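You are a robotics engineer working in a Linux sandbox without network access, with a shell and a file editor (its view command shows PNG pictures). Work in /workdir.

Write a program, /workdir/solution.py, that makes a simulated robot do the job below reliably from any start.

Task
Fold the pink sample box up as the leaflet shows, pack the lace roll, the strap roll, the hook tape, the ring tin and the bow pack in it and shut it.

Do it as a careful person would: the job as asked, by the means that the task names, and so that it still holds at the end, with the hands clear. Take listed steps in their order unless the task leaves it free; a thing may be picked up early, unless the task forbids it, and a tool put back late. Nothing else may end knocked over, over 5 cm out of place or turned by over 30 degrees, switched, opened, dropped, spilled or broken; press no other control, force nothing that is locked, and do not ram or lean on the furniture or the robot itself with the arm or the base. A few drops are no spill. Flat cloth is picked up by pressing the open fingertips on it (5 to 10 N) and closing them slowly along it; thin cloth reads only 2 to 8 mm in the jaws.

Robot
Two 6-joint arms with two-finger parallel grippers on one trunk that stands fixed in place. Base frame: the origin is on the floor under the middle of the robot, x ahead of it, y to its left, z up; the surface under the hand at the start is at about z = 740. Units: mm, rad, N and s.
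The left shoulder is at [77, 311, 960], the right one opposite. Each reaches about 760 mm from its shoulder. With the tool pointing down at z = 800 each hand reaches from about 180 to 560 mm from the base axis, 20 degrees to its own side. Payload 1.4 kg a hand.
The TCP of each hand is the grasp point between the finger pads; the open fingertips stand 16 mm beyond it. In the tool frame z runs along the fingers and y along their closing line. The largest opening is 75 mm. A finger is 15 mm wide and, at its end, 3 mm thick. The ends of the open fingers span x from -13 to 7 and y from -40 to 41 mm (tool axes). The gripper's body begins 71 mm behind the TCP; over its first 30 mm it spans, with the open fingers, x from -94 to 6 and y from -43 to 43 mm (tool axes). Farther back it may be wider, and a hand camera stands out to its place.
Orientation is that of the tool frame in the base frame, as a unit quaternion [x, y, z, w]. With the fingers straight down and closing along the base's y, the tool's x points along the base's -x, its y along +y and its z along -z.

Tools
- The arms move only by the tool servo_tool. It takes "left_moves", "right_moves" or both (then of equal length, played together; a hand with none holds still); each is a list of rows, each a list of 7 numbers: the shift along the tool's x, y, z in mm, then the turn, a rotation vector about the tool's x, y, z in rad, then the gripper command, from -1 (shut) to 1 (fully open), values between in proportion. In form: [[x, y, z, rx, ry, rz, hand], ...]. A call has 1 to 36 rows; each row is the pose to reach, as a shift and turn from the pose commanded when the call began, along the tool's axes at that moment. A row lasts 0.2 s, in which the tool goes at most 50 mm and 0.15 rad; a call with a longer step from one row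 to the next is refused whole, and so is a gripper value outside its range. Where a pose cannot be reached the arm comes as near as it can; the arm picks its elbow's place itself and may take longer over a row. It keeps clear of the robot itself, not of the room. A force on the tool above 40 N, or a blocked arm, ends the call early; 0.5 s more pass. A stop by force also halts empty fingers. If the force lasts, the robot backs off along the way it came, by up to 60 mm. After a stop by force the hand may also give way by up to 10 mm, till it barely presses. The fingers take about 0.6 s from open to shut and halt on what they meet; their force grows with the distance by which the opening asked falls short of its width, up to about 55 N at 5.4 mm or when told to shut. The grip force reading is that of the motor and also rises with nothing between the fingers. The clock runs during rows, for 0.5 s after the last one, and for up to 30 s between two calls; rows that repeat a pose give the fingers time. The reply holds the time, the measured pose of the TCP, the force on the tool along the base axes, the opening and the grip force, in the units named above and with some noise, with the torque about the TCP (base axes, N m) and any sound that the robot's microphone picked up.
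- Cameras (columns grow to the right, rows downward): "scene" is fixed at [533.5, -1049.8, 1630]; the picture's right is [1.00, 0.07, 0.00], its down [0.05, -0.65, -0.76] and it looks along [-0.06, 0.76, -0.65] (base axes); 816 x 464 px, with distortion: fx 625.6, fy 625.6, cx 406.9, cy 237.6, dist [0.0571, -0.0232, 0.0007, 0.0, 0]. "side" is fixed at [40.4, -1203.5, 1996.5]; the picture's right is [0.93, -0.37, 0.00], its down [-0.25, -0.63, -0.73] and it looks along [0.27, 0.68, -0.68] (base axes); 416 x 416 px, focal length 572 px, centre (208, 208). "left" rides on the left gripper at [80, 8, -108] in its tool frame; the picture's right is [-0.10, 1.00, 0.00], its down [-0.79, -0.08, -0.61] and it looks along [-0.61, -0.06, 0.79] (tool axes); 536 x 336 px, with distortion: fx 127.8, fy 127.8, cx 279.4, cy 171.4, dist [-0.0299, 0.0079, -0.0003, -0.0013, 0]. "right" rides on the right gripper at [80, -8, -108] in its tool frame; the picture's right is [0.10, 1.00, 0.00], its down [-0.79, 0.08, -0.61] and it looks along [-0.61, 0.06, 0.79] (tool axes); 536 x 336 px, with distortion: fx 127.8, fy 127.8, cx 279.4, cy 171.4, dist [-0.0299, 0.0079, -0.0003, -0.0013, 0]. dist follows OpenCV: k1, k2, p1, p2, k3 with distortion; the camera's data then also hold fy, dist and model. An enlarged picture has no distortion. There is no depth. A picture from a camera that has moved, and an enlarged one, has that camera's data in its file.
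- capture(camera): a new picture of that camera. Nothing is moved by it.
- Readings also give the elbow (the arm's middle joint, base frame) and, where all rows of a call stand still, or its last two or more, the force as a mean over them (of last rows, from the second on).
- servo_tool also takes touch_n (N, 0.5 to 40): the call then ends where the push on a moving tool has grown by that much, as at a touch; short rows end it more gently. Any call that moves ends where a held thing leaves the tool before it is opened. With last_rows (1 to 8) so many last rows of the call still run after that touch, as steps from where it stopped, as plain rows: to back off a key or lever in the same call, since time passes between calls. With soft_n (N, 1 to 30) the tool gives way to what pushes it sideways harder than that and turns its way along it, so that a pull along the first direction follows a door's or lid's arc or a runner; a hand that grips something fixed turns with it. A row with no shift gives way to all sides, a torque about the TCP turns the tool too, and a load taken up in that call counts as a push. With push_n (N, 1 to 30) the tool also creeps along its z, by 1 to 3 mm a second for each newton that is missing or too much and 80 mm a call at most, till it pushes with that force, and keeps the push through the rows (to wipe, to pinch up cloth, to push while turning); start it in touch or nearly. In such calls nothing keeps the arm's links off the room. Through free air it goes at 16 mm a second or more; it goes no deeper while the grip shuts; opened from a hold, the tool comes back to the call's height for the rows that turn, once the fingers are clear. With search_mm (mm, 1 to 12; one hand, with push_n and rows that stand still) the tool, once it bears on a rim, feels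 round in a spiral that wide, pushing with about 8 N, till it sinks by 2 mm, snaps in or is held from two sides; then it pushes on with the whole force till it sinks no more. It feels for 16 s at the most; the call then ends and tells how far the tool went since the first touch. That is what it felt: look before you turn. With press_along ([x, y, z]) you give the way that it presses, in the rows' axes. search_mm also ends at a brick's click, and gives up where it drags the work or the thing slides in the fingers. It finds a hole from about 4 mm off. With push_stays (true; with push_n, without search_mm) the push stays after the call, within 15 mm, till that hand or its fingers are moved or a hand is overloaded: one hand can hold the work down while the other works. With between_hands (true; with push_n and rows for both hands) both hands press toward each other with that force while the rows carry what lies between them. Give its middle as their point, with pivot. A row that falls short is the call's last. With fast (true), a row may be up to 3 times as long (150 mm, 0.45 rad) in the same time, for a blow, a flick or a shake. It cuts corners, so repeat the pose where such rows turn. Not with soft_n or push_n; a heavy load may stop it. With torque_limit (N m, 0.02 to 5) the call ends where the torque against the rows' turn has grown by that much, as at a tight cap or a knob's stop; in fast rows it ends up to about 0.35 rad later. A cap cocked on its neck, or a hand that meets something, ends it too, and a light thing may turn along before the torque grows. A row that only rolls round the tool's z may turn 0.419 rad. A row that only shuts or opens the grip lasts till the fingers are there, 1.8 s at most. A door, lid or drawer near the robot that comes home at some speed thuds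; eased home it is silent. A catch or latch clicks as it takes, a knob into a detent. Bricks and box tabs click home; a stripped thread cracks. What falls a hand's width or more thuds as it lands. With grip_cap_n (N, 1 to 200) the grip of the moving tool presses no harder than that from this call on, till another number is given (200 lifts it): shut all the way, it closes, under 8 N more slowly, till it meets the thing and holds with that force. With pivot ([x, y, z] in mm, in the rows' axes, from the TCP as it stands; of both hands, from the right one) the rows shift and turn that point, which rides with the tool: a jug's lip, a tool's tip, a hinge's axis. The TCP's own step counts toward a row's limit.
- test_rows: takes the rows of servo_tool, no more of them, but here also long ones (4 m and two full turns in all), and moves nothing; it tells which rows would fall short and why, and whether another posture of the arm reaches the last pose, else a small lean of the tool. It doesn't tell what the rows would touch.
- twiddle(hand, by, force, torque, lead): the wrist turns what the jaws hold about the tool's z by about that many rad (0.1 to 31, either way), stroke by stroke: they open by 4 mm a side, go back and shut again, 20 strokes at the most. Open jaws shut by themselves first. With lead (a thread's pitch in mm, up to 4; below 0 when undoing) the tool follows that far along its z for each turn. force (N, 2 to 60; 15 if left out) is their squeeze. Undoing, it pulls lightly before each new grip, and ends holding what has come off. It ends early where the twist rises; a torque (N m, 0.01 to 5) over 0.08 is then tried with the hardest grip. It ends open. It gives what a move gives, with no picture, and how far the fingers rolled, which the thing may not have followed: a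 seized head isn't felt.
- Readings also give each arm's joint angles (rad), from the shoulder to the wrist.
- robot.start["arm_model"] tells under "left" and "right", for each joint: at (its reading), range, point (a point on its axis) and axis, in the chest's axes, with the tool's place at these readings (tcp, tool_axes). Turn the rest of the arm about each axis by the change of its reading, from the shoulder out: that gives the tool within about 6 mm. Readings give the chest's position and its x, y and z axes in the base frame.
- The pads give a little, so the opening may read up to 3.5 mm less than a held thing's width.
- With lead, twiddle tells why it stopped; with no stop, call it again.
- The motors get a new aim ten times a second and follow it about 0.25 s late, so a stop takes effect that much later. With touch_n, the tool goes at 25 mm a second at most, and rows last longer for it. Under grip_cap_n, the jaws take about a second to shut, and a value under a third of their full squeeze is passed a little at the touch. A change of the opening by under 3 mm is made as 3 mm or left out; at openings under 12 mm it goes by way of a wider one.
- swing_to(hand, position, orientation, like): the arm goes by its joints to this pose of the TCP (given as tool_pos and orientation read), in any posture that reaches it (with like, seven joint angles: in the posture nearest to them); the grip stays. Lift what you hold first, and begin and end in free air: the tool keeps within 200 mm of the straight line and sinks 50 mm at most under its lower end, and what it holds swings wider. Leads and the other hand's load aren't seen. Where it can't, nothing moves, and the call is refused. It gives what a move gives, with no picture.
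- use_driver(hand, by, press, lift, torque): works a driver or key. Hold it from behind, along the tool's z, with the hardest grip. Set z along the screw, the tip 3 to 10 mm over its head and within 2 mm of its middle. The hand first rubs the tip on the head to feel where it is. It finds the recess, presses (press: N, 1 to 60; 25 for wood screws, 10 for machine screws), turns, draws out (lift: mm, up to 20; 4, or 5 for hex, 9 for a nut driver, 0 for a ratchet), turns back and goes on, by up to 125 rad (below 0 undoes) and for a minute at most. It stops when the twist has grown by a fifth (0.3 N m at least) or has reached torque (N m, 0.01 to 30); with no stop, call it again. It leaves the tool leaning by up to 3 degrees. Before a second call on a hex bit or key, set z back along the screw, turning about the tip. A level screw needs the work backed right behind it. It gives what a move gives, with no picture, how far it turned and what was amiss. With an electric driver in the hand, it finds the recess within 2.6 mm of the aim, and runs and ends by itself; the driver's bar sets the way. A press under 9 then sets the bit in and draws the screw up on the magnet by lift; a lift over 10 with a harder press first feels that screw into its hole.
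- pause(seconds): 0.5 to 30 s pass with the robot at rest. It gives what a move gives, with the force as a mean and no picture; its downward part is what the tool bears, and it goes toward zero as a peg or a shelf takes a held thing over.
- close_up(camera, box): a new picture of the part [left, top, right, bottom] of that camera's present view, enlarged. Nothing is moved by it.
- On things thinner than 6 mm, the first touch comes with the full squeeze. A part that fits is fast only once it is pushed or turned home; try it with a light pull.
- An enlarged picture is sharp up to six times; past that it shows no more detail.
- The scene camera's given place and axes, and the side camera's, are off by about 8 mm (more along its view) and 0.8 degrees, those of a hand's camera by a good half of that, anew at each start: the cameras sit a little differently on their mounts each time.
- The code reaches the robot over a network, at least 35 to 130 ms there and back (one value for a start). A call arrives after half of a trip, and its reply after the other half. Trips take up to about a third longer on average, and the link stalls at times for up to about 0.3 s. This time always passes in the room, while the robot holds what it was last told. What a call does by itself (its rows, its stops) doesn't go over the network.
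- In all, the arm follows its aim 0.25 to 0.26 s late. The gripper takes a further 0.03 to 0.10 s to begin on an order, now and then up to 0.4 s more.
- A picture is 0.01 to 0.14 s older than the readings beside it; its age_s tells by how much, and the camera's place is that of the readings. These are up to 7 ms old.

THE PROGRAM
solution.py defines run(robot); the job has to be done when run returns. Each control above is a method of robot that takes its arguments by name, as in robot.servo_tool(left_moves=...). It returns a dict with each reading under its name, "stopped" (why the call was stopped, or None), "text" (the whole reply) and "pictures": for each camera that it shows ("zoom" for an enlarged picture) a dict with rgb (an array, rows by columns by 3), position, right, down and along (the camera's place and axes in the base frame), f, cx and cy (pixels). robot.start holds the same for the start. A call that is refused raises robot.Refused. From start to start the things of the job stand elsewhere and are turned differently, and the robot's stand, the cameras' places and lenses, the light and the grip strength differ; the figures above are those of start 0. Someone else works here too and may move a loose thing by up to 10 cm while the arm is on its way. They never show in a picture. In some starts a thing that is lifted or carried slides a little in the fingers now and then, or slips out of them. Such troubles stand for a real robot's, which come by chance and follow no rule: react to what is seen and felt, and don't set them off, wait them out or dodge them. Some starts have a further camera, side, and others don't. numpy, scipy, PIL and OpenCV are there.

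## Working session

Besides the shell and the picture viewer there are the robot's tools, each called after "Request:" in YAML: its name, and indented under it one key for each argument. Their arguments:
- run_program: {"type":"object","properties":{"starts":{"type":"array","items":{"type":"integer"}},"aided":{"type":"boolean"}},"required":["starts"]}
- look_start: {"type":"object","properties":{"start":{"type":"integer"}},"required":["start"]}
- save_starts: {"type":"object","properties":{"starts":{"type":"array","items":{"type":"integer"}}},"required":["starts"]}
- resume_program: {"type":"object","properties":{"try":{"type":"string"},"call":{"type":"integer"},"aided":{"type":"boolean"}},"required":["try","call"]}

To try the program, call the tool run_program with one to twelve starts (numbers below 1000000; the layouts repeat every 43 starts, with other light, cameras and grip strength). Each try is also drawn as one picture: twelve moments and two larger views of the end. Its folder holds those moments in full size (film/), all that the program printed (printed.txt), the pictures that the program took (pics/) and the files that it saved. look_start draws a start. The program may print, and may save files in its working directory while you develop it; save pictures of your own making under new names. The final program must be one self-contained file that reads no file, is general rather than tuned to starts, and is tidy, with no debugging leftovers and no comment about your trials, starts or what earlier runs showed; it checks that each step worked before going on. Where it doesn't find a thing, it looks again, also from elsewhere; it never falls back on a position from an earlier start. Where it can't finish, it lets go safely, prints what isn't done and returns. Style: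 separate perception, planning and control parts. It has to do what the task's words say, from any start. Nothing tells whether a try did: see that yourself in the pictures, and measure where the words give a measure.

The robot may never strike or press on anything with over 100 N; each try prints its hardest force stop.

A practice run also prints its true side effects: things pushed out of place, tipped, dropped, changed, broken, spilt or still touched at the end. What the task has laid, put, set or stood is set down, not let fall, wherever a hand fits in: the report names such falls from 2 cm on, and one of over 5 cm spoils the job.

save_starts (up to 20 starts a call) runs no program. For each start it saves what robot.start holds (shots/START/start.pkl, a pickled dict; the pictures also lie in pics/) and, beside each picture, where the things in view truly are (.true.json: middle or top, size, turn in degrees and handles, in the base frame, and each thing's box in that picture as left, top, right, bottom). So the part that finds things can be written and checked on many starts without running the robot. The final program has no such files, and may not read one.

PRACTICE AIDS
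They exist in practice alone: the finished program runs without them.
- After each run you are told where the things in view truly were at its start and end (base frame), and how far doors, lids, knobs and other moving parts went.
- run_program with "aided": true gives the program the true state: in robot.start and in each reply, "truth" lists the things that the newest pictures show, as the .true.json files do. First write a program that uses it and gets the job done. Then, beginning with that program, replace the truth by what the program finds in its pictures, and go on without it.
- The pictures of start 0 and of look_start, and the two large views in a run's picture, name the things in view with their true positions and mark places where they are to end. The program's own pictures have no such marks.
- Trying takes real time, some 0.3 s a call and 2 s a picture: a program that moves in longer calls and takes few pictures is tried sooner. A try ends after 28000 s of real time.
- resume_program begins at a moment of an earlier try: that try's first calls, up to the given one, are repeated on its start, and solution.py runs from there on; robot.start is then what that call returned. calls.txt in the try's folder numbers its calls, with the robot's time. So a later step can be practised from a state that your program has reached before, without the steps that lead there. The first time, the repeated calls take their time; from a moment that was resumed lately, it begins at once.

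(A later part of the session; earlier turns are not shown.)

```bash
cd /workdir; cat n/b_model.py; cat w/practice.py; cat w/tk.py w/sh.py w/rp.py
```

```text
# ---------------------------------------------------------------------------
# Models: arm, hand, carton, the things to pack, and the room
# ---------------------------------------------------------------------------

JOINTS = [0, 1, 3, 4, 5, 6]                                  # the six that move, of the seven read
STIFFNESS = np.array([80, 80, 80, 10, 10, 10.0])             # N m per rad
BACKLASH = np.array([2, 5.5, 3, 3, 3.5, 2]) * 1e-3
LINK_FLEX = np.radians([0, 0.05, 0.15, 0.7, 1.1, 0])         # rad per N m that the readings miss
LINK_MASSES = np.triu(np.tile([1.5, 1.0, 0.45, 0.4, 0.7], (6, 1)), -1)      # what each joint bears, kg
TIP = np.array([0, 0, 16.0])


class Kinematics:
    """One arm's chain. The methods take single values or stacks of them."""

    def __init__(self, start, side):
        model, chest = start["arm_model"][side], np.array(start["chest position"])
        self.at = np.array(model["at"])[JOINTS]
        self.range = np.array(model["range"])[JOINTS]
        self.points = np.array(model["point"])[JOINTS] + chest
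        self.axes = unit(np.array(model["axis"])[JOINTS])
        self.spins = np.array([about(a, p, np.pi / 2) - about(a, p, -np.pi / 2) for a, p in zip(self.axes, self.points)]) / 2
        self.tool = pose(Rotation.from_matrix(np.array(model["tool_axes"]).T).as_matrix(), np.array(model["tcp"]) + chest)
        T, p, a = self.chain(np.array([0, 0, 0, 0, np.pi / 2, 0]))
        forearm = p[3] - p[2]
        self.origin, self.shoulder = p[0], p[1] - p[0]
        self.links = length(p[2] - p[1]), np.hypot(forearm[0], forearm[2]), p[4][2] - p[3][2]
        self.crank = np.arctan2(forearm[0], forearm[2])
        self.range[2, 0] = np.arccos(0.97) - self.crank         # the elbow is never quite stretched
        self.wrist = apply(inverse(T), [p[3][0], p[3][1], p[4][2]])
        self.upright = T[:3, :3]
        self.signs = np.sign([a[0][2], a[4][0], a[5][2]])

    def chain(self, q):
        """The tool's pose, and a point on and the direction of each joint's axis."""
        angle = (q - self.at)[..., None, None]
        links = np.eye(4) + np.sin(angle) * self.spins + (1 - np.cos(angle)) * (self.spins @ self.spins)
        for j in range(1, 6):
            links[..., j, :, :] = links[..., j - 1, :, :] @ links[..., j, :, :]
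        return links[..., 5, :, :] @ self.tool, carry(links, self.points), carry(links, self.axes) - links[..., :3, 3]

    def forward(self, q):
        return self.chain(q)[0]

    def solve(self, T):
        """Joint angles for a tool pose, and their margin to the ends of travel (below 0: no reach)."""
        upper, fore, last = self.links
        wx, wy, wz = np.moveaxis(carry(T, self.wrist) - self.origin, -1, 0)
        yaw = np.arctan2(wy, wx)
        rx, ry, rz = np.moveaxis(T[..., :3, :3] @ self.upright.T, (-2, -1), (0, 1))
        ahead, aside = np.cos(yaw) * rx + np.sin(yaw) * ry, np.cos(yaw) * ry - np.sin(yaw) * rx
        pitch = np.arctan2(ahead[2], rz[2]) % (2 * np.pi)
        out = np.hypot(wx, wy) - self.shoulder[0] - last * np.sin(pitch)
        up = wz - self.shoulder[2] - last * np.cos(pitch)
        c = (out ** 2 + up ** 2 - upper ** 2 - fore ** 2) / (2 * upper * fore)
        bend = np.arccos(np.clip(c, -1, 1))
        lift = np.arctan2(out, up) - np.arctan2(fore * np.sin(bend), upper + fore * np.cos(bend))
        elbow = bend - self.crank
        q = np.stack([yaw * self.signs[0], lift, elbow, pitch - lift - elbow,
                      np.pi / 2 + np.arcsin(np.clip(-aside[2], -1, 1)) * self.signs[1],
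                      np.arctan2(aside[0], aside[1]) * self.signs[2]], -1)
        return q, np.minimum(self.margin(q), 4 * (0.97 - c))

    def margin(self, q):
        return np.minimum(q - self.range[:, 0], self.range[:, 1] - q).min(-1)

    def within(self, q, margin=0.015):
        return np.clip(q, self.range[:, 0] + margin, self.range[:, 1] - margin)

    def gravity(self, q):
        """Joint torques from the arm's own weight."""
        T, p, a = self.chain(q)
        centres = np.concatenate([(p[..., 1:3, :] + p[..., 2:4, :]) / 2, p[..., 3:5, :],
                                  carry(T, np.array([-44, 0, -100.0]))[..., None, :]], -2)
        levers = LINK_MASSES @ centres - LINK_MASSES.sum(1)[:, None] * p
        return -9.81e-3 * (a[..., 0] * levers[..., 1] - a[..., 1] * levers[..., 0])

    def balls(self, q, hand):
        """A hand's balls (x, y, z, radius), then those of the wrist and the links, in the base frame."""
        T, p, _ = self.chain(q)
        wrist = carry(T, self.wrist)
        spine = np.concatenate([p[..., 1:4, :], wrist[..., None, :]], -2)
        centres = np.concatenate([carry(T[..., None, :, :], hand[..., :3]), LINK_BALLS[:, :4] @ spine], -2)
        radii = np.r_[hand.reshape(-1, *hand.shape[-2:])[0, :, 3], LINK_BALLS[:, 4]]
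        return np.concatenate([centres, np.broadcast_to(radii[:, None], centres.shape[:-1] + (1,))], -1)


def both_sides(balls):
    return [(x, side * y, z, r) for x, y, z, r in balls for side in (1, -1)]


# Shares of shoulder, elbow, forearm's end and wrist in each ball's centre; its radius.
LINK_BALLS = np.array([(0, 0, 0, 1, 36), (0, 0, 0.5, 0.5, 40)] + [(0, t, 1 - t, 0, 42) for t in (0, 0.2, 0.4, 0.6, 0.8, 1)]
                      + [(t, 1 - t, 0, 0, 48) for t in (0.25, 0.5)])
FINGER_BALLS = np.array(both_sides([(x, 2, z, 2) for z in (14, 2, -12, -28, -46, -66) for x in (4, -5 - 0.74 * (14 - z))]
                                   + [(-20, 2, -46, 2), (1, 7, -28, 6), (0, 11, -46, 9)]))
HAND_CORE = [(-44, 0, -135, 34), (-44, 0, -178, 36), (84, 0, -108, 25), (50, 0, -135, 14), (15, 0, -138, 14)]
BODY_BALLS = np.array(both_sides([(-74, 23, -91, 20), (-44, 23, -91, 20), (-14, 23, -91, 20),
                                  (-70, 44, -118, 20), (-18, 44, -118, 20)]) + HAND_CORE, float)
# The wider envelope by which the robot keeps its hands apart.
GUARD_BALLS = np.array(both_sides([(8, 52, -5, 22), (-20, 45, -50, 16), (-88, 74, -132, 22), (-55, 78, -130, 20),
                                   (-22, 84, -130, 20), (-95, 28, -82, 16), (-20, 30, -92, 18)]) + HAND_CORE, float)


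def hand_balls(width):
    """The fingers, this far open, and the gripper's body as balls in the tool frame."""
    spread = np.r_[np.sign(FINGER_BALLS[:, 1]), np.zeros(len(BODY_BALLS))][:, None] * [0, 0.5, 0, 0]
    return np.vstack([FINGER_BALLS, BODY_BALLS]) + np.asarray(width, float)[..., None, None] * spread


CARD = 2.8
WALL = 47.0         # the height of a standing wall's top over the table


class Panel:
    """A convex piece of the blank, in the flat: its crease lies `at` from the base's middle, along `out`."""

    def __init__(self, parent, out, at, corners):
        self.parent, self.out = parent, np.array(out, float)
        self.crease = self.out * at + Z * CARD / 2
        self.axis = cross(self.out, Z)
        corners = np.array(corners, float)
        if cv2.contourArea(corners.astype(np.float32), True) < 0:
            corners = corners[::-1]
        self.corners = corners
        sides = np.roll(corners, -1, 0) - corners
        self.normals = unit(np.c_[sides[:, 1], -sides[:, 0]])
        self.offsets = np.sum(self.normals * corners, 1)
        reach = corners @ self.out[:2] - at
        self.depth = reach.max()
        self.edge = np.r_[corners[reach > self.depth - 1].mean(0), CARD / 2]      # the middle of its outer edge


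def make_panels():
    """The blank. Its x points to the right side wall and its y from the front strip to the lid."""
    def band(half, near, far, far_half=None):
        far_half = far_half or half
        return [(-half, near), (half, near), (far_half, far), (-far_half, far)]

    def mirrored(sign, corners):
        return [(sign * x, y) for x, y in corners]

    panels = {"base": Panel(None, Y, 0, band(101.5, -81.6, 81.6)),
              "front wall": Panel("base", -Y, 81.6, band(103.3, -81.6, -126.8)),
              "wall top": Panel("front wall", -Y, 126.8, band(98.8, -126.8, -133.3)),
              "inner wall": Panel("wall top", -Y, 133.3, band(98.8, -133.3, -176.5, 95.9)),
              "back wall": Panel("base", Y, 81.6, band(102.5, 81.6, 126.7)),
              "lid": Panel("back wall", Y, 126.7, band(98, 126.7, 279.6)),
              "lid flap": Panel("lid", Y, 279.6, band(92.4, 279.6, 316.3, 80.6))}
    for name, s in (("right", 1), ("left", -1)):
        panels[name + " side"] = Panel("base", s * X, 101.5, mirrored(
            s, [(101.5, -78.5), (146.5, -78.5), (146.5, 78.5), (101.5, 78.5)]))
        panels[name + " front ear"] = Panel(name + " side", -Y, 78.3, mirrored(
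            s, [(104.3, -78.5), (104.3, -137.1), (134.5, -137.1), (144.6, -116.9), (144.6, -78.5)]))
        panels[name + " back ear"] = Panel(name + " side", Y, 78.3, mirrored(
            s, [(104.3, 78.5), (144.6, 78.5), (144.6, 110.4), (134.6, 130.5), (104.3, 130.5)]))
        panels[name + " lid wing"] = Panel("lid", s * X, 97, mirrored(
            s, [(98, 132), (111, 138.1), (119.9, 148), (127.2, 159.6), (134.1, 173.4), (134.2, 258.5), (98, 272.8)]))
    return panels


PANELS = make_panels()
NAMES = list(PANELS)
# The panels' outlines as half planes (n, d), the same number for each.
OUTLINES = np.array([np.resize(np.c_[p.normals, p.offsets], (7, 3)) for p in PANELS.values()])


def outside(points):
    """How far points (..., panel, point, 2) lie outside their panels' outlines."""
    return np.max(OUTLINES[..., :2] @ np.swapaxes(points, -1, -2) - OUTLINES[..., 2:], -2)


@functools.lru_cache(512)
def folded_frames(angles):
    frames = []
    for panel, angle in zip(PANELS.values(), angles):
        parent = np.eye(4) if panel.parent is None else frames[NAMES.index(panel.parent)]
        frames.append(parent @ about(panel.axis, panel.crease, angle * DEG))
    return np.array(frames)


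class Carton:
    """Where the box lies and how far each crease is folded."""

    def __init__(self, place, folds=None):
        self.place = place
        self.folds = {name: 0.0 for name in PANELS}
        self.folds.update(folds or {})

    def folded(self, folds):
        return Carton(self.place, {**self.folds, **folds})

    def placed(self, place):
        return Carton(place, self.folds)

    def frames(self):
        """For each panel, the pose that takes its flat coordinates to the base frame."""
        return self.place @ folded_frames(tuple(self.folds.values()))

    def frame(self, name):
        return self.frames[NAMES.index(name)]

    def corners(self, name):
        corners = PANELS[name].corners
        return apply(self.frame(name), np.c_[corners, np.full(len(corners), CARD / 2)])


def card_gaps(frames, balls):
    """Distances (..., panel, ball) from balls to the panels."""
    local = (balls[..., None, :, :3] - frames[..., None, :3, 3]) @ frames[..., :3, :3]
    return np.hypot(np.maximum(outside(local[..., :2]), 0), local[..., 2] - CARD / 2) - balls[..., None, :, 3] - CARD / 2


class Thing:
    """Something to pack: a drum or a block that stands on the table."""

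    def __init__(self, name, size, is_round):
        self.name, self.size, self.is_round = name, np.array(size, float), is_round
        self.height = self.size[2]
        self.radius = self.size[0] / 2 if is_round else length(self.size[:2]) / 2
        self.place = None           # the middle of its underside
        self.seen = self.packed = False

    def corners(self, place=None):
        """Points whose convex hull it is."""
        turns = np.arange(0, 360, 15)
        outline = np.c_[cosd(turns), sind(turns)] if self.is_round else np.array([(1, 1), (-1, 1), (-1, -1), (1, -1)])
        points = [(*point, z) for z in (0, self.height) for point in outline * self.size[:2] / 2]
        return apply(self.place if place is None else place, points)

    def gaps(self, balls, place=None):
        local = np.abs(apply(inverse(self.place if place is None else place), balls[..., :3]) - Z * self.height / 2)
        if self.is_round:
            beside = np.maximum(length(local[..., :2]) - self.radius, 0)
        else:
            beside = length(np.maximum(local[..., :2] - self.size[:2] / 2, 0))
        return np.hypot(beside, np.maximum(local[..., 2] - self.height / 2, 0)) - balls[..., 3]


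class Room:
    """The table, the leaflet that leans on its stand at the back, and the things to pack."""

    LEAFLET_LEAN = 0.2

    def __init__(self):
        self.height = 740.0
        # Until they have been seen, the bounds of the free space are taken to be tight.
        self.near_edge, self.ends = 0.0, (0.0, 0.0)
        self.leaflet_foot, self.leaflet_span = 560.0, (-400.0, 400.0)
        self.things = [Thing("lace roll", (54, 54, 24), True), Thing("strap roll", (52, 52, 18), True),
                       Thing("hook tape", (48, 48, 28), True), Thing("ring tin", (47, 47, 20), True),
                       Thing("bow pack", (60, 40, 22), False)]

    @property
    def loose_things(self):
        return [thing for thing in self.things if not thing.packed]

    def leaflet_gaps(self, balls):
        before = self.leaflet_foot + self.LEAFLET_LEAN * (balls[..., 2] - self.height) - balls[..., 0]
        beside = np.maximum(self.leaflet_span[0] - balls[..., 1], balls[..., 1] - self.leaflet_span[1])
        return np.maximum(before, beside) - balls[..., 3]

    def has_room_for(self, carton):
        """Whether the box can be there at all, unlike its likenesses on the leaflet."""
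        return carton.place[0, 3] > self.near_edge - 10 and self.leaflet_gaps(np.pad(carton.corners("base"), ((0, 0), (0, 1)))).min() > -30

    def shelf_gaps(self, balls):
        """Past the table's ends there may be furniture."""
        return np.minimum(balls[..., 1] - self.ends[0] + 120, self.ends[1] + 20 - balls[..., 1]) - balls[..., 3]

    def thing_gaps(self, balls, spare=()):
        gaps = [thing.gaps(balls) for thing in self.things if thing.place is not None and thing not in spare]
        return np.min(gaps + [np.full(balls.shape[:-1], np.inf)], 0)

# ---- practice scaffolding (logging only) ----
import pickle, time, base64, zlib, traceback
np.set_printoptions(precision=1, suppress=True, linewidth=200)
def short(k): return ''.join(w[0] for w in k.split()) if ' ' in k else k
ARMKEYS = 'adrift mount offsets flex eye cast bias commanded wanted passed play load opening goal reading q width'.split()
def state_of(job):
    e = job.eyes; r = job.room
    return copy.deepcopy(dict(arms=[{**{k: getattr(a, k) for k in ARMKEYS if hasattr(a, k)}, 'aim_': vars(a.aim)} for a in job.arms],
        cams=[{k: v for k, v in vars(e.cameras[a]).items() if k != 'arm'} for a in job.arms],
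        carton=e.carton and (e.carton.place, e.carton.folds), spreads=e.spreads, outcomes=e.outcomes, clicks=job.rig.clicks,
        room={k: v for k, v in vars(r).items() if k != 'things'}, things=[(t.place, t.packed) for t in r.things], n=LOG['n'], time=LOG['time'], gauge=LOG['gauge']))
def restore(job, s):
    e = job.eyes; s = copy.deepcopy(s)
    for a, d, c in zip(job.arms, s['arms'], s['cams']):
        aim = d.pop('aim_'); vars(a).update(d); a.aim = Aim(None); vars(a.aim).update(aim); vars(e.cameras[a]).update(c, arm=a)
    e.carton = s['carton'] and Carton(*s['carton']); e.spreads, e.outcomes, job.rig.clicks = s['spreads'], s['outcomes'], s['clicks']
    vars(job.room).update(s['room']); LOG['gauge'] = s.get('gauge', np.eye(4))
    for t, (p, k) in zip(job.room.things, s['things']): t.place, t.packed, t.seen = p, k, p is not None
LOG = dict(moves=[], n=0, truth={}, fresh=[], shots=[], states={}, job=None, time=0, old={}, gauge=np.eye(4))
def say(*a):
    if LOG.get('offline') or a[0] in ('FINISHED', 'FAILED'): print('%d/%ds' % (LOG['n'], LOG['time']), *a, flush=True)
    if not LOG.get('offline'): print('%d/%ds' % (LOG['n'], LOG['time']), *a, file=open('log.txt', 'a'), flush=True)
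def flush():
    if LOG.get('offline'): return
    pickle.dump(dict(shots=LOG['shots'], states=LOG['states'], kin=[vars(a.kin) for a in LOG['job'].arms]), open('log.pkl', 'wb'))
def true_carton():
    T = LOG['truth']; b = T.get('pink sample box')
    return b and Carton(LOG['gauge'] @ level(*b['centre'][:2], 740, b['yaw'] * DEG), {k: t['now'] for k, t in T.items() if 'now' in t})
def wrap(cls, name):
    def deco(f):
        old = getattr(cls, name); setattr(cls, name, lambda *a, **k: f(old, *a, **k))
    return deco
@wrap(Rig, 'call')
def _(old, self, name, **k):
    r = old(self, name, **k); LOG['n'] += 1; LOG['time'] = r.get('time_s', LOG['time'])
    if name == 'close_up':
        LOG['reply'] = r; LOG['fresh'] = [t['name'].replace('pink sample box ', '') for t in r.get('truth', [])]
        for t in r.get('truth', []): LOG['truth'][t['name'].replace('pink sample box ', '')] = t
    else:
        extra = [l for l in r['text'].split('\n') if not l.startswith(('left_', 'right_', 'time_s', 'chest', 'stops so', 'left joints', 'right joints'))]
        if extra: say('NOTE', extra)
    return r
@wrap(Eyes, 'shoot')
def _(old, self, arm, points=None, box=None):
    v = old(self, arm, points, box)
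    if not LOG.get('offline'):
        p = dict(LOG['reply']['pictures']['zoom']); p['rgb'] = cv2.imencode('.png', p['rgb'])[1]
        LOG['shots'].append(dict(n=LOG['n'], side=arm.side, picture=p, state=state_of(LOG['job']), truth=dict(LOG['truth']), fresh=LOG['fresh'], doing=LOG['job'].doing))
        v.shot = LOG['shots'][-1]
    return v
def errors(c):
    t = true_carton()
    if not t: return ''
    bad = ' '.join('%s:%+.0f' % (short(k), c.folds[k] - t.folds[k]) for k in NAMES if k in LOG['fresh'] and abs(c.folds[k] - t.folds[k]) > 1.6)
    return 'err %s %.1f %s' % (c.place[:3, 3] - t.place[:3, 3], wrapped(yaw_of(c.place) - yaw_of(t.place)) / DEG, bad)
@wrap(Eyes, 'track')
def _(old, self, view, drift):
    t0 = time.process_time(); ok = old(self, view, drift); f = self.fit; c = f.carton
    if hasattr(view, 'shot'): view.shot['drift'] = drift
    ch = ' '.join('%s=%.0f' % (short(k), v) for k, v in c.folds.items() if abs(v - LOG['old'].get(k, 0)) > 2.5)
    if ok: LOG['old'] = {k: v if abs(v - LOG['old'].get(k, 0)) > 2.5 else LOG['old'].get(k, 0) for k, v in c.folds.items()}
    say(' see', view.arm.side[0], '' if ok else 'BAD', '%.2f/%d/%.2f' % (f.share, f.support.sum(), f.stray), '(%d %d %d)' % (*c.place[:2, 3], yaw_of(c.place) / DEG), ch, '|', errors(c), '%.1fs' % (time.process_time() - t0))
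    return ok
@wrap(Eyes, 'sight_blank')
def _(old, self, view):
    ok = old(self, view)
    if hasattr(view, 'shot'): view.shot['blank'] = True
    if ok and true_carton(): LOG['gauge'] = self.carton.place @ inverse(true_carton().place) @ LOG['gauge']
    say(' blank', view.arm.side[0], ok, ('miss %.1f' % self.calibration.miss[-1], len(self.calibration.sightings), len(self.calibration.places), str(self.carton.place[:3, 3])) if ok else '')
    return ok
def thing_error(t):
    T = LOG['truth'].get(t.name)
    if t.place is None or not T: return '%s -' % t.name
    return '%s %s%s%s' % (t.name.split()[0], t.place[:2, 3] - apply(LOG['gauge'], T['centre'])[:2], '' if t.is_round else ' %.0f' % ((yaw_of(t.place) / DEG - T['yaw'] + 90) % 180 - 90), ' TILT %s' % T['tilt'] if T['tilt'] else '')
@wrap(Eyes, 'find_things')
def _(old, self, views, reach=None):
    things = [t for t in self.room.things if not t.seen]; m = old(self, views, reach); say(' things', '; '.join(thing_error(t) + ' %.2f' % t.score for t in things)); return m
@wrap(Eyes, 'find_room')
def _(old, self, views):
    ok = old(self, views); r = self.room; say(' room', ok, r.near_edge, np.array(r.ends), r.leaflet_foot, np.array(r.leaflet_span), [a.cast.round(2).tolist() for a in self.rig.arms]); return ok
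@wrap(Eyes, 'spot')
def _(old, self, view, thing, reach=None):
    s, p = old(self, view, thing, reach)
    if reach and reach < 50:
        t = copy.copy(thing); t.place = p; say(' spot %.2f' % s, thing_error(t), 'moved', p[:2, 3] - thing.place[:2, 3])
        if hasattr(view, 'shot'): view.shot['spot'] = thing.name, reach
    return s, p
def describe(m):
    d = {**vars(getattr(m, 'roll', m)), **vars(m)}; d = {**(vars(d['grip']) if 'grip' in d else {}), **d}
    return '%s(%s %s)' % (type(m).__name__, m.arm.side[0], ' '.join('%s=%s' % (k, d[k]) for k in ('name', 'side', 'lean', 'along', 'spot', 'turn', 'tilt', 'first', 'follow') if k in d))
for _name in 'raise_panel crease bend_back draw drag fold_ear lock_front crease_lid stand_lid shut_lid transfer'.split():
    @wrap(Skills, _name)
    def _(old, self, *a, _name=_name):
        say('>>', _name, ' '.join(describe(m) if hasattr(m, 'arm') else str(m) for m in a), 'cost %.1f' % LOG.get('cost', -1),
            *((a[0].place[:2, 3].round(), '->', a[1].place[:2, 3].round(), apply(inverse(self.carton.place), a[1].place[:3, 3])[:2].round()) if _name == 'transfer' else ()))
        try: return old(self, *a)
        except Trouble as t:
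            say('TROUBLE', str(t)[:100]); [say('      ', m[2]) for m in LOG['moves'][-3:]]; raise
        finally: flush()
@wrap(Planner, 'meet')
def _(old, self, *a):
    r = old(self, *a); LOG['cost'] = r[0]; return r
@wrap(Planner, 'grasps')
def _(old, self, *a):
    r = old(self, *a); LOG['cost'] = r[0]; return r
@wrap(Planner, 'best_place')
def _(old, self, carton, *a):
    t0 = time.process_time(); cost = LOG.get('cost', -1); p, things = old(self, carton, *a)
    say('best_place from cost %.1f:' % cost, None if p is None else 'stay' if p is carton.place else (p[:2, 3], round(yaw_of(p) / DEG)), [t.name for t in things or []], '%.0fs' % (time.process_time() - t0)); return p, things
@wrap(Planner, 'route')
def _(old, self, arm, *a):
    way, cost = old(self, arm, *a)
    if cost > 2.5: say('route', arm.side, 'cost %.1f' % cost)
    return way, cost
@wrap(Skills, 'stroke')
def _(old, self, grip, dip, squeeze, peak):
    n = LOG['n']; r = old(self, grip, dip, squeeze, peak)
    say('  stroke dip %d sq %.0f peak %.0f' % (dip, squeeze, peak), r, ' '.join(w for k, w, _ in LOG['moves'] if k > n and not w.startswith('7') ), 'true %.0f' % grip.rest(true_carton()) if true_carton() else '')
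    return r
@wrap(Rig, 'move')
def _(old, self, paths, **k):
    try: return old(self, paths, **k)
    finally:
        for a in paths:
            P = inverse(LOG['job'].skills.carton.place)
            LOG['moves'] = LOG['moves'][-15:] + [(LOG['n'], '%.1f/%.0f' % (a.width, a.squeeze), '%d %s tip %s aim %s F %s ask %.0f w %.1f/%.0f' % (
                LOG['n'], a.side[0], apply(P @ a.true(), a.aim.tip).round(), apply(P @ a.aim.tool, a.aim.tip).round(), (P[:3, :3] @ a.force).round(), a.opening, a.width, a.squeeze))]
def mark(job):
    LOG['states'][LOG['n']] = state_of(job); say('== state:', job.doing)
@wrap(Job, 'arrange')
def _(old, self, *a):
    mark(self); return old(self, *a)
@wrap(Job, 'pack')
def _(old, self, thing, *a):
    if not thing.packed: self.doing = thing.name + str(a); mark(self)
    return old(self, thing, *a)
class Stop(Exception): pass
RESUME = []
def main(job): job.run()
def run(robot):
    if RESUME:
        s = min((pickle.loads(zlib.decompress(base64.b64decode(r))) for r in RESUME), key=lambda s: sum(length(a['reading'][:3, 3] - robot.start[k + '_tool_pos']) for a, k in zip(s['arms'], SIDES)) + 5 * abs(s.get('time', 0) - robot.start['time_s']) * ('time' in s)); LOG['n'] = s['n']
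        Camera.__init__, keep = lambda *a: None, Camera.__init__
        robot.start.setdefault('pictures', {}).update({k: robot.start['pictures'].get(k) for k in SIDES})
        job = Job(robot); Camera.__init__ = keep; restore(job, s); job.survey = lambda: None
        for a in job.arms: a.read(robot.start)
    else:
        job = Job(robot)
    LOG['job'] = job
    for t in robot.start.get('truth', []): LOG['truth'][t['name'].replace('pink sample box ', '')] = t
    try:
        main(job); say('FINISHED')
    except (Trouble, robot.Refused) as t:
        say('FAILED', job.doing, repr(t))
    except Stop: say("FINISHED", "stop")
    except Exception:
        traceback.print_exc(file=__import__('sys').stdout)
    finally:
        mark(job); flush()
@wrap(Arm, 'nearest')
def _(old, self, aim):
    try: return old(self, aim)
    except Trouble:
        q = self.joints(aim.tool)[0]; say('REACH', (q - self.kin.within(q)).round(2).tolist(), q.round(2).tolist(), self.wanted.round(2).tolist(), aim.tool[:3, 3], [f.name for f in traceback.extract_stack()[-8:-1] if f.name not in ('_', '<lambda>')]); raise
"""tk.py run start [from to]: redo the logged looks; list fold errors of panels in view"""
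exec(open('/workdir/w/rp.py').read())
import time
run=int(sys.argv[1]); lo,hi=(int(sys.argv[3]),int(sys.argv[4])) if len(sys.argv)>3 else (0,9999)
LOG['offline']=True; ns['say']=lambda *a:None
for st in sys.argv[2].split(','):
    R=Replay(run,int(st)); bad=[]; n=0; t0=time.process_time(); last=None
    for i,x in enumerate(R.shots):
        if 'drift' not in x or not lo<=x['n']<=hi: continue
        v=R.view(i); e=R.eyes; prior=dict(e.carton.folds); ok=e.track(v,x['drift']); t=true_carton(); n+=1
        f=Fit(v.without(e.room.things),t,np.r_[[2*DEG]*3,[8]*3,[0.3]*len(NAMES)],v.tool[:3,3]).refine()
        c=e.carton; d={k:c.folds[k]-t.folds[k] for k in NAMES}; d['wall top']+=d.pop('inner wall')
        sup=dict(zip(NAMES,f.support)); sup['wall top']=sup['inner wall']
        out=' '.join('%s%+.0f(%.0f,%d)'%(short(k),a,t.folds[k],sup[k]) for k,a in d.items() if abs(a)>3.5 and sup[k]>3)
        if out or not ok: bad.append('%d%s %s'%(x['n'],'' if ok else ' BAD',out))
    print('start',st,n,'looks',len(bad),'off; %.1fs a look:'%((time.process_time()-t0)/n),'; '.join(bad))
"""sh.py run:start:n ... : overlay of the tracker's result (green) and the fit with true folds (blue)"""
exec(open('/workdir/w/rp.py').read())
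LOG['offline']=True; ns['say']=lambda *a:None
ims=[];labels=[];cache={}
for a in sys.argv[1:]:
    run,st,n=map(int,a.split(':'))
    if (run,st) not in cache: cache={(run,st):Replay(run,st)}
    R=cache[run,st]; i=R.index(n); x=R.shots[i]; v=R.view(i); e=R.eyes; e.track(v,x.get('drift',6)); t=true_carton(); g=e.fit
    f=Fit(v.without(e.room.things),t,np.r_[[2*DEG]*3,[8]*3,[0.3]*len(NAMES)],v.tool[:3,3]).refine()
    ims.append(overlay(v,[g.carton,f.carton],1.4)); labels.append('%s fit %.0f/%.2f/%.2f true %.0f/%.2f/%.2f'%(a,g.score,g.share,g.stray,f.score,f.share,f.stray))
    print(labels[-1], [(short(k),round(g.carton.folds[k]),round(t.folds[k]),int(g.support[j])) for j,k in enumerate(NAMES) if abs(g.carton.folds[k]-t.folds[k])>4])
sheet(ims,2,labels)
"""Replay helpers: exec this; then R=Replay(run,start); R.view(i)"""
import sys,glob,pickle,cv2,numpy as np,copy
sys.path.insert(0,'/workdir/w'); import mock
ns=mock.load(open('/workdir/w/draw.py').read()); globals().update({k:v for k,v in ns.items() if not k.startswith('__') and k!='run'})
class Replay:
    def __init__(s,run,start=None):
        s.dir=glob.glob('/workdir/runs/%03d_start%s'%(run,'*' if start is None else start))[0]; s.start=int(s.dir.split('start')[-1])
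        s.log=pickle.load(open(s.dir+'/log.pkl','rb')); s.shots=s.log['shots']
        s.job=Job(mock.Mock(s.start if s.start<20 else 0)); LOG['job']=s.job; s.eyes=s.job.eyes
        if 'kin' in s.log:
            for a,k in zip(s.job.arms,s.log['kin']): vars(a.kin).update(k)
    def index(s,n): return [x['n'] for x in s.shots].index(n)
    def view(s,i,calib=None):
        x=s.shots[i]; LOG['job']=s.job; restore(s.job,x['state']); LOG['truth']=x['truth']; LOG['fresh']=x['fresh']; LOG['n']=x['n']
        if calib is not None:
            LOG['gauge']=calib.get('gauge',np.eye(4)); vars(s.job.room).update(calib['room'])
            for a,d in zip(s.job.arms,calib['arms']):
                for k in 'mount offsets flex eye cast'.split(): setattr(a,k,d[k])
        p=dict(x['picture']); p['rgb']=cv2.imdecode(p['rgb'],1); arm=s.job.arms[x['side']=='right']
        s.job.rig.call=lambda *a,**k: dict(pictures=dict(zoom=p))
        return s.eyes.shoot(arm)
```

```bash
cd /workdir; sed -n 286,346p n/c_see.py; python3 w/lg.py 78 4 | tail -8; ls runs/078_start3 runs/078_start3/film
```

```text
        ahead = eye[0] + rays[..., 0] * (self.prior.place[2, 3] - eye[2]) / np.minimum(rays[..., 2], -1e-3)
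        judged = (pink > 0) | (ahead > view.table[0]) & (ahead < view.table[1])
        self.stray = np.sum(judged & (np.abs(view.sample(view.pink, pixels) - pink) > 0.7)) / max(150, pink.sum())
        return self.stray * max(150, pink.sum())

    @property
    def good(self):
        return self.share > 0.5 and self.support.sum() > 18 and self.stray < 0.2

    @property
    def clean(self):
        return self.good and self.share > 0.78 and self.stray < 0.08


def likely_places(view, carton, height, turns):
    """Places at which the carton's outline, as it shows from this view, covers the pink in the picture."""
    cell, middle = 6, apply(carton.place, [0, 60, 0])
    around = np.arange(-55, 56) * cell
    rays = plane_grid(middle[0] + around, middle[1] + around, height) - view.camera[:3, 3]
    template = with_rim(cast_rays(carton, view.camera[:3, 3], rays)[0] >= 0, 5)
    grid = plane_grid(np.arange(150, 760, cell), np.arange(-450, 520, cell), height)
    scores, found = np.nan_to_num(2 * view.from_above(view.pink, grid) - 1), []
    for turn in turns:
        response = match(scores, cv2.warpAffine(template, cv2.getRotationMatrix2D((55, 55), turn, 1), template.shape))
        found.append((response.max(), turn, response.argmax()))
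    places = {}
    for _, turn, index in sorted(found, reverse=True):
        if len(places) < 3 and all(abs(wrapped((turn - other) * DEG)) > 15 * DEG for other in places):
            places[turn] = shifted(about(Z, middle, turn * DEG) @ carton.place, (grid.reshape(-1, 3)[index] - middle) * [1, 1, 0])
    return list(places.values())


# ---------------------------------------------------------------------------
# Perception: the things to pack, the table and the leaflet
# ---------------------------------------------------------------------------

NEAREST_VIEW = 180      # nearer than this, the robot's own trunk hides the table


def likeness(view, thing, grid):
    """For points at the height of a thing's top: maps, from -1 to 1, of how much they look like it."""
    chroma = view.from_above(view.chroma, grid)
    if thing.name in COLOURS:
        apart = {name: length(chroma - colour) for name, colour in COLOURS.items()}
        own = apart.pop(thing.name)
        rest = np.min(list(apart.values()), 0)
        return [3 * (rest - own) / (rest + own)]
    brightness, cell = view.from_above(view.brightness, grid), grid[1, 0, 0] - grid[0, 0, 0]
    ground = np.nan_to_num(brightness, nan=np.median(view.brightness[view.free > 0]))
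    for operation, size in ((cv2.MORPH_OPEN, 16), (cv2.MORPH_CLOSE, 85)):
        ground = cv2.morphologyEx(ground, operation, np.ones((int(size / cell) | 1,) * 2))
    return [np.minimum(ground - brightness - darker, 0.3 - length(chroma)) / 0.1 for darker in (0.4, 0.55, 0.7)]


def silhouette(thing, place, eye, cell):
    """A template of the thing's outline, as seen from the eye and drawn at the height of its top."""
    half, top = int((thing.radius + 60) / cell), apply(place, Z * thing.height)
    rays = thing.corners(place) - eye
    points = (eye + rays * (top[2] - eye[2]) / rays[:, 2:] - top)[:, 1::-1] / cell + half
    shape = np.zeros((2 * half + 1,) * 2, np.uint8)
    cv2.fillConvexPoly(shape, cv2.convexHull(np.int32(16 * points)), 1, shift=4)
970 >> draw Clasp(l right side -1 L0 A0) cost 0.3 { !rlw:-5} { !rlw:-5}
980 >> shut_lid LidPush(r back wall -1 L0 A-25) Tuck(l front wall 1 L0 A-30) cost 1.4 {rlw=89}. {bw=92 lid=78 !lid:-5,lf:+5,lbe:-6}
994 TROUBLE the lid has not come over
994 991 r tip [-23. 83. 49.] aim [-25. 75. 52.] F [-0. 4. 12.] ask 36 w 36/1
994 992 l tip [ 29. -10. 130.] aim [ 30. -10. 131.] F [ 5. -1. -1.] ask 70 w 70.4/0
994 993 l tip [ 30. -11. 131.] aim [ 30. -10. 131.] F [-1. 0. 0.] ask 70 w 70.4/0 {BAD bw=85 rlw=86 E-14,-58,2.1 !lid:+18,lf:+7 q0.46/37/0.55} {lid=84 lf=56 rlw=94 E-1,-12,-1.0 !lid:+24,rlw:+5 q0.84/53/0.20} {BAD bw=89 rs=82 E-13,-30,8.5 !bw:+39,lid:+35,rs:-8,rlw:+5 q0.60/26/0.38} {BAD rs=95 E10,126,8.4 !bw:+42,lid:+35,rs:+5,rlw:+5 q1.01/43/0.33} { !lid:+38,rlw:+5} {BAD  !lid:+38,rlw:+5}
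1017 things
1019 FINISHED
runs/078_start3:
calls.txt
film
film.png
log.pkl
log.txt
pics
printed.txt
solution.py

runs/078_start3/film:
00_0s.png
01_50s.png
02_144s.png
03_228s.png
04_451s.png
05_703s.png
06_966s.png
07_1196s.png
08_1632s.png
09_2008s.png
10_2600s.png
11_2802s.png
```

```bash
cd /workdir; grep -n "" runs/078_start3/log.txt | sed -n '/1075/,/1140\//p' | cut -c1-220 | head -40; OMP_NUM_THREADS=1 python3 w/sh.py 78:3:1103 78:3:1104 2>&1 | tail -5; cat w/mont.py | head -30
```

```text
269:1075/2158s  spot 0.69 ring [ 0.8 -2.2] moved [-1.5 -1.5]
270:1075/2158s == state: shutting the lid
271:1075/2158s best_place from cost 10.0: (array([450., 130.]), 180) [] 9s
272:1075/2158s >> draw Clasp(l name=right side side=1 lean=0 along=0) cost 0.6
273:1077/2170s  see l  0.96/115/0.00 (485 127 124) rs=90 rlw=82 | err [ 1.8 -1.  -0.3] 0.5 wt:+4 iw:+6 rfe:+4 rlw:-7 0.0s
274:1087/2187s  see l  1.00/111/0.01 (452 127 179)  | err [ 3.  -1.5  0.2] 0.6 wt:+4 iw:+6 rfe:+4 rlw:-9 0.0s
275:1087/2187s >> shut_lid LidPush(r name=back wall side=-1 lean=0 along=25) Tuck(l name=front wall side=1 lean=0 along=30) cost 1.4
276:1089/2192s  see l  0.97/137/0.00 (450 128 179) lf=53 rlw=88 | err [ 1.4 -0.5 -0.1] 0.9 wt:+5 iw:+7 rfe:+4 lfe:+5 0.1s
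277:1096/2203s  see r  0.97/54/0.01 (449 129 179)  | err [ 0.7  0.6 -0.1] 0.5 fw:-2 wt:+5 iw:+7 lf:-2 rfe:+4 lfe:+5 0.0s
278:1105/2222s  see l BAD 0.70/26/0.21 (451 125 179) bw=89 lid=59 | err [ 2.7 -3.1 -0.1] 0.6 wt:+5 iw:+7 bw:-2 lid:+21 lf:-79 rbe:-4 lbe:-7 llw:+2 0.4s
279:1106/2222s  see l  0.77/18/0.08 (426 116 178) bw=90 lid=68 | err [-23.  -12.2   0.1] 0.1 wt:+5 iw:+7 lid:+29 lf:-81 rbe:-4 lbe:-7 llw:+2 0.4s
280:1132/2268s  see l  0.77/121/0.05 (451 144 177) bw=42 lid=29 lf=77 | err [-0. -2. -0.] 0.6 fw:-2 wt:+5 iw:+8 bw:-3 lid:+6 lf:-6 llw:+4 2.1s
281:1136/2278s  see l  0.88/141/0.00 (451 144 177) lid=26 lf=82 rlw=91 | err [-0.2 -2.   0.6] 0.8 wt:+5 iw:+8 rs:+2 rfe:+5 lfe:+5 0.1s
282:1136/2278s == state: shutting the lid
283:1136/2278s >> shut_lid LidPush(r name=back wall side=-1 lean=0 along=25) Tuck(l name=front wall side=1 lean=0 along=30) cost 1.5
284:1138/2282s  see l  0.97/133/0.00 (451 144 177) llw=77 | err [-0.2 -1.9 -0.1] 0.3 wt:+4 iw:+7 bw:-2 rfe:+5 ls:-2 lfe:+5 0.1s
285:1143/2290s  see r  0.96/57/0.01 (450 146 177)  | err [-0.5 -0.9  0.2] 0.2 wt:+4 iw:+7 lid:+3 rfe:+4 ls:-2 lfe:+5 0.0s
286:1151/2308s  see l  0.79/42/0.13 (451 142 177) fw=91 bw=90 lid=54 | err [-0.2 -4.  -0.2] 0.4 wt:+4 lid:+11 lf:-51 lbe:-4 0.4s
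287:1176/2350s  see l  0.95/101/0.05 (458 176 175) bw=39 lid=31 | err [ 0.3 -2.5  0.5] 1.2 wt:+5 iw:+7 lid:+8 lf:-4 lfe:+5 llw:-2 0.5s
288:1180/2361s  see l  0.92/163/0.01 (457 177 174) bw=43 lid=27 | err [-0.5 -1.7 -0.7] 0.8 fw:+2 wt:+5 iw:+7 lid:+4 rfe:+4 0.1s
289:1180/2361s == state: shutting the lid
290:1180/2361s best_place from cost 1.6: stay [] 9s
291:1180/2361s >> shut_lid LidPush(r name=back wall side=-1 lean=0 along=25) Tuck(l name=front wall side=1 lean=0 along=30) cost 1.6
292:1182/2374s  see l  0.93/131/0.00 (458 178 174) llw=73 | err [ 0.9 -0.6  0.4] 0.7 fw:+2 wt:+4 iw:+6 bw:-3 rfe:+4 lfe:+4 0.1s
293:1187/2383s  see r  0.93/62/0.00 (457 179 174)  | err [-0.7  0.9  0.2] 0.6 wt:+4 iw:+6 lid:+3 rfe:+3 lfe:+3 0.0s
294:1196/2401s  see l  0.71/40/0.11 (458 173 174) bw=89 lid=52 | err [ 0.9 -4.8  0. ] 0.6 wt:+4 lid:+9 lf:-51 lbe:-5 llw:-3 0.4s
295:1223/2445s  see l  0.89/75/0.05 (460 205 170) bw=60 lid=29 lf=74 rbe=90 | err [ 0.3 -2.2 -0.1] 0.6 wt:+5 iw:+7 bw:-2 lf:-10 rbe:+2 lfe:+4 0.5s
296:1223/2445s route right cost 15.3
297:1229/2463s  see l BAD 0.27/20/0.52 (449 133 158)  | err [ -32.9 -105.5   -0.2] -6.6 bw:+32 lid:+7 lf:-51 rbe:+2 llw:-3 0.2s
298:1230/2463s  see l BAD 0.50/27/0.67 (474 191 168)  | err [ -7.4 -48.2   0.1] 3.7 bw:+29 lid:+4 lf:-51 rbe:+2 rlw:+2 llw:-3 0.1s
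299:1230/2463s TROUBLE the box is not as expected
300:1230/2463s        1225 r tip [101. 649. 272.] aim [101. 651. 271.] F [ 1. -2. -0.] ask 75 w 74.9/0
301:1230/2463s        1226 r tip [ 98. 652. 215.] aim [101. 651. 213.] F [-2.  1.  1.] ask 75 w 74.9/0
302:1230/2463s        1228 l tip [ 37. 137. 163.] aim [ 37. 136. 155.] F [1. 0. 2.] ask 75 w 74.9/0
303:1237/2469s  see l  0.78/115/0.09 (484 244 165) bw=25 lid=33 lf=87 | err [ 2.4  5.2 -0.6] 0.4 bw:-6 lid:+9 lf:-21 rbe:+2 llw:-2 1.8s
304:1241/2481s  see r  0.97/74/0.02 (480 241 165) fw=88 bw=29 lf=82 | err [-1.5  2.6  1. ] 0.8 bw:-6 lid:+8 rfe:+3 rbe:+2 llw:-2 0.0s
305:1250/2491s  see l  0.96/27/0.00 (480 239 165)  | err [-1.8  0.1  0. ] 0.7 wt:+5 iw:+7 bw:-7 lid:+8 lf:-2 rfe:+3 rbe:+2 0.0s
306:1250/2491s  see r  0.95/36/0.00 (481 240 167) lid=31 | err [-1.1  1.1 -0. ] 2.8 wt:+5 iw:+7 bw:-7 lid:+8 lf:-2 rfe:+3 rbe:+2 0.0s
307:1250/2491s  things 
308:1250/2491s == state: shutting the lid
  File "/workdir/w/sh.py", line 8, in <module>
    R=cache[run,st]; i=R.index(n); x=R.shots[i]; v=R.view(i); e=R.eyes; e.track(v,x.get('drift',6)); t=true_carton(); g=e.fit
                       ~~~~~~~^^^
  File "<string>", line 12, in index
ValueError: 1103 is not in list
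import cv2, numpy as np, sys
def mont(files, cols, out, scale=1.0, labels=None):
    ims=[cv2.imread(f) if isinstance(f,str) else f for f in files]
    ims=[cv2.resize(i,None,fx=scale,fy=scale,interpolation=cv2.INTER_AREA) if scale!=1 else i.copy() for i in ims]
    h=max(i.shape[0] for i in ims); w=max(i.shape[1] for i in ims)
    rows=(len(ims)+cols-1)//cols
    M=np.zeros((rows*h,cols*w,3),np.uint8)
    for k,i in enumerate(ims):
        if labels: cv2.putText(i,str(labels[k]),(4,16),cv2.FONT_HERSHEY_SIMPLEX,0.55,(0,255,255),1,cv2.LINE_AA)
        M[(k//cols)*h:(k//cols)*h+i.shape[0],(k%cols)*w:(k%cols)*w+i.shape[1]]=i
    cv2.imwrite(out,M)
if __name__=='__main__':
    mont(sys.argv[4:],int(sys.argv[2]),sys.argv[1],float(sys.argv[3]),[f.split('/')[-1] for f in sys.argv[4:]])
```

```bash
cd /workdir; OMP_NUM_THREADS=1 python3 w/sh.py 78:3:1096 78:3:1105 78:3:1132 78:4:994 2>&1 | tail -5; sed -n 1087,1135p runs/078_start3/calls.txt | cut -c1-200
```

```text
78:3:1096 fit 33/0.97/0.01 true 29/0.89/0.03 [('wt', 90, 85, 0), ('iw', 101, 94, 1), ('rfe', 94, 90, 4), ('lfe', 95, 90, 0)]
78:3:1105 fit -7/0.70/0.21 true 27/1.00/0.00 [('wt', 90, 85, 0), ('iw', 101, 94, 6), ('lid', 59, 39, 0), ('lf', 55, 134, 12), ('rfe', 94, 90, 0), ('lfe', 95, 90, 0), ('lbe', 84, 91, 0)]
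78:3:1132 fit 45/0.77/0.05 true 78/0.92/0.01 [('wt', 90, 85, 0), ('iw', 102, 94, 19), ('lid', 29, 23, 0), ('lf', 77, 84, 16), ('rfe', 94, 90, 0), ('lfe', 95, 90, 3), ('lbe', 85, 91, 5), ('llw', 82, 78, 12)]
78:4:994 fit 37/0.94/0.02 true 37/0.89/0.02 [('lid', 78, 83, 0), ('lf', 59, 55, 15), ('lbe', 84, 90, 0)]
1087 2187.8 s close_up
1088 2192.3 s servo_tool
1089 2192.4 s close_up
1090 2193.9 s servo_tool
1091 2195.1 s servo_tool
1092 2196.3 s servo_tool
1093 2197.6 s servo_tool
1094 2199.6 s servo_tool
1095 2203.4 s servo_tool
1096 2203.6 s close_up
1097 2204.9 s servo_tool
1098 2206.1 s servo_tool
1099 2211.9 s servo_tool
1100 2215.2 s servo_tool
1101 2219.2 s servo_tool
1102 2220.4 s servo_tool
1103 2221.7 s servo_tool
1104 2222.9 s servo_tool
1105 2223.0 s close_up
1106 2223.5 s close_up
1107 2226.4 s servo_tool
1108 2227.7 s servo_tool
1109 2230.1 s servo_tool
1110 2231.3 s servo_tool
1111 2232.6 s servo_tool
1112 2233.8 s servo_tool
1113 2235.8 s servo_tool
1114 2237.0 s servo_tool
1115 2238.2 s servo_tool
1116 2239.5 s servo_tool
1117 2241.1 s servo_tool
1118 2242.3 s servo_tool
1119 2243.5 s servo_tool
1120 2244.7 s servo_tool
1121 2246.6 s servo_tool
1122 2249.6 s servo_tool
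1123 2251.5 s servo_tool
1124 2253.5 s servo_tool
1125 2256.0 s servo_tool
1126 2258.4 s servo_tool
1127 2260.0 s servo_tool
1128 2261.7 s servo_tool
1129 2262.7 s servo_tool
1130 2264.5 s servo_tool
1131 2268.2 s pause
1132 2268.3 s close_up
1133 2275.3 s servo_tool
1134 2276.2 s servo_tool
1135 2278.8 s servo_tool
```

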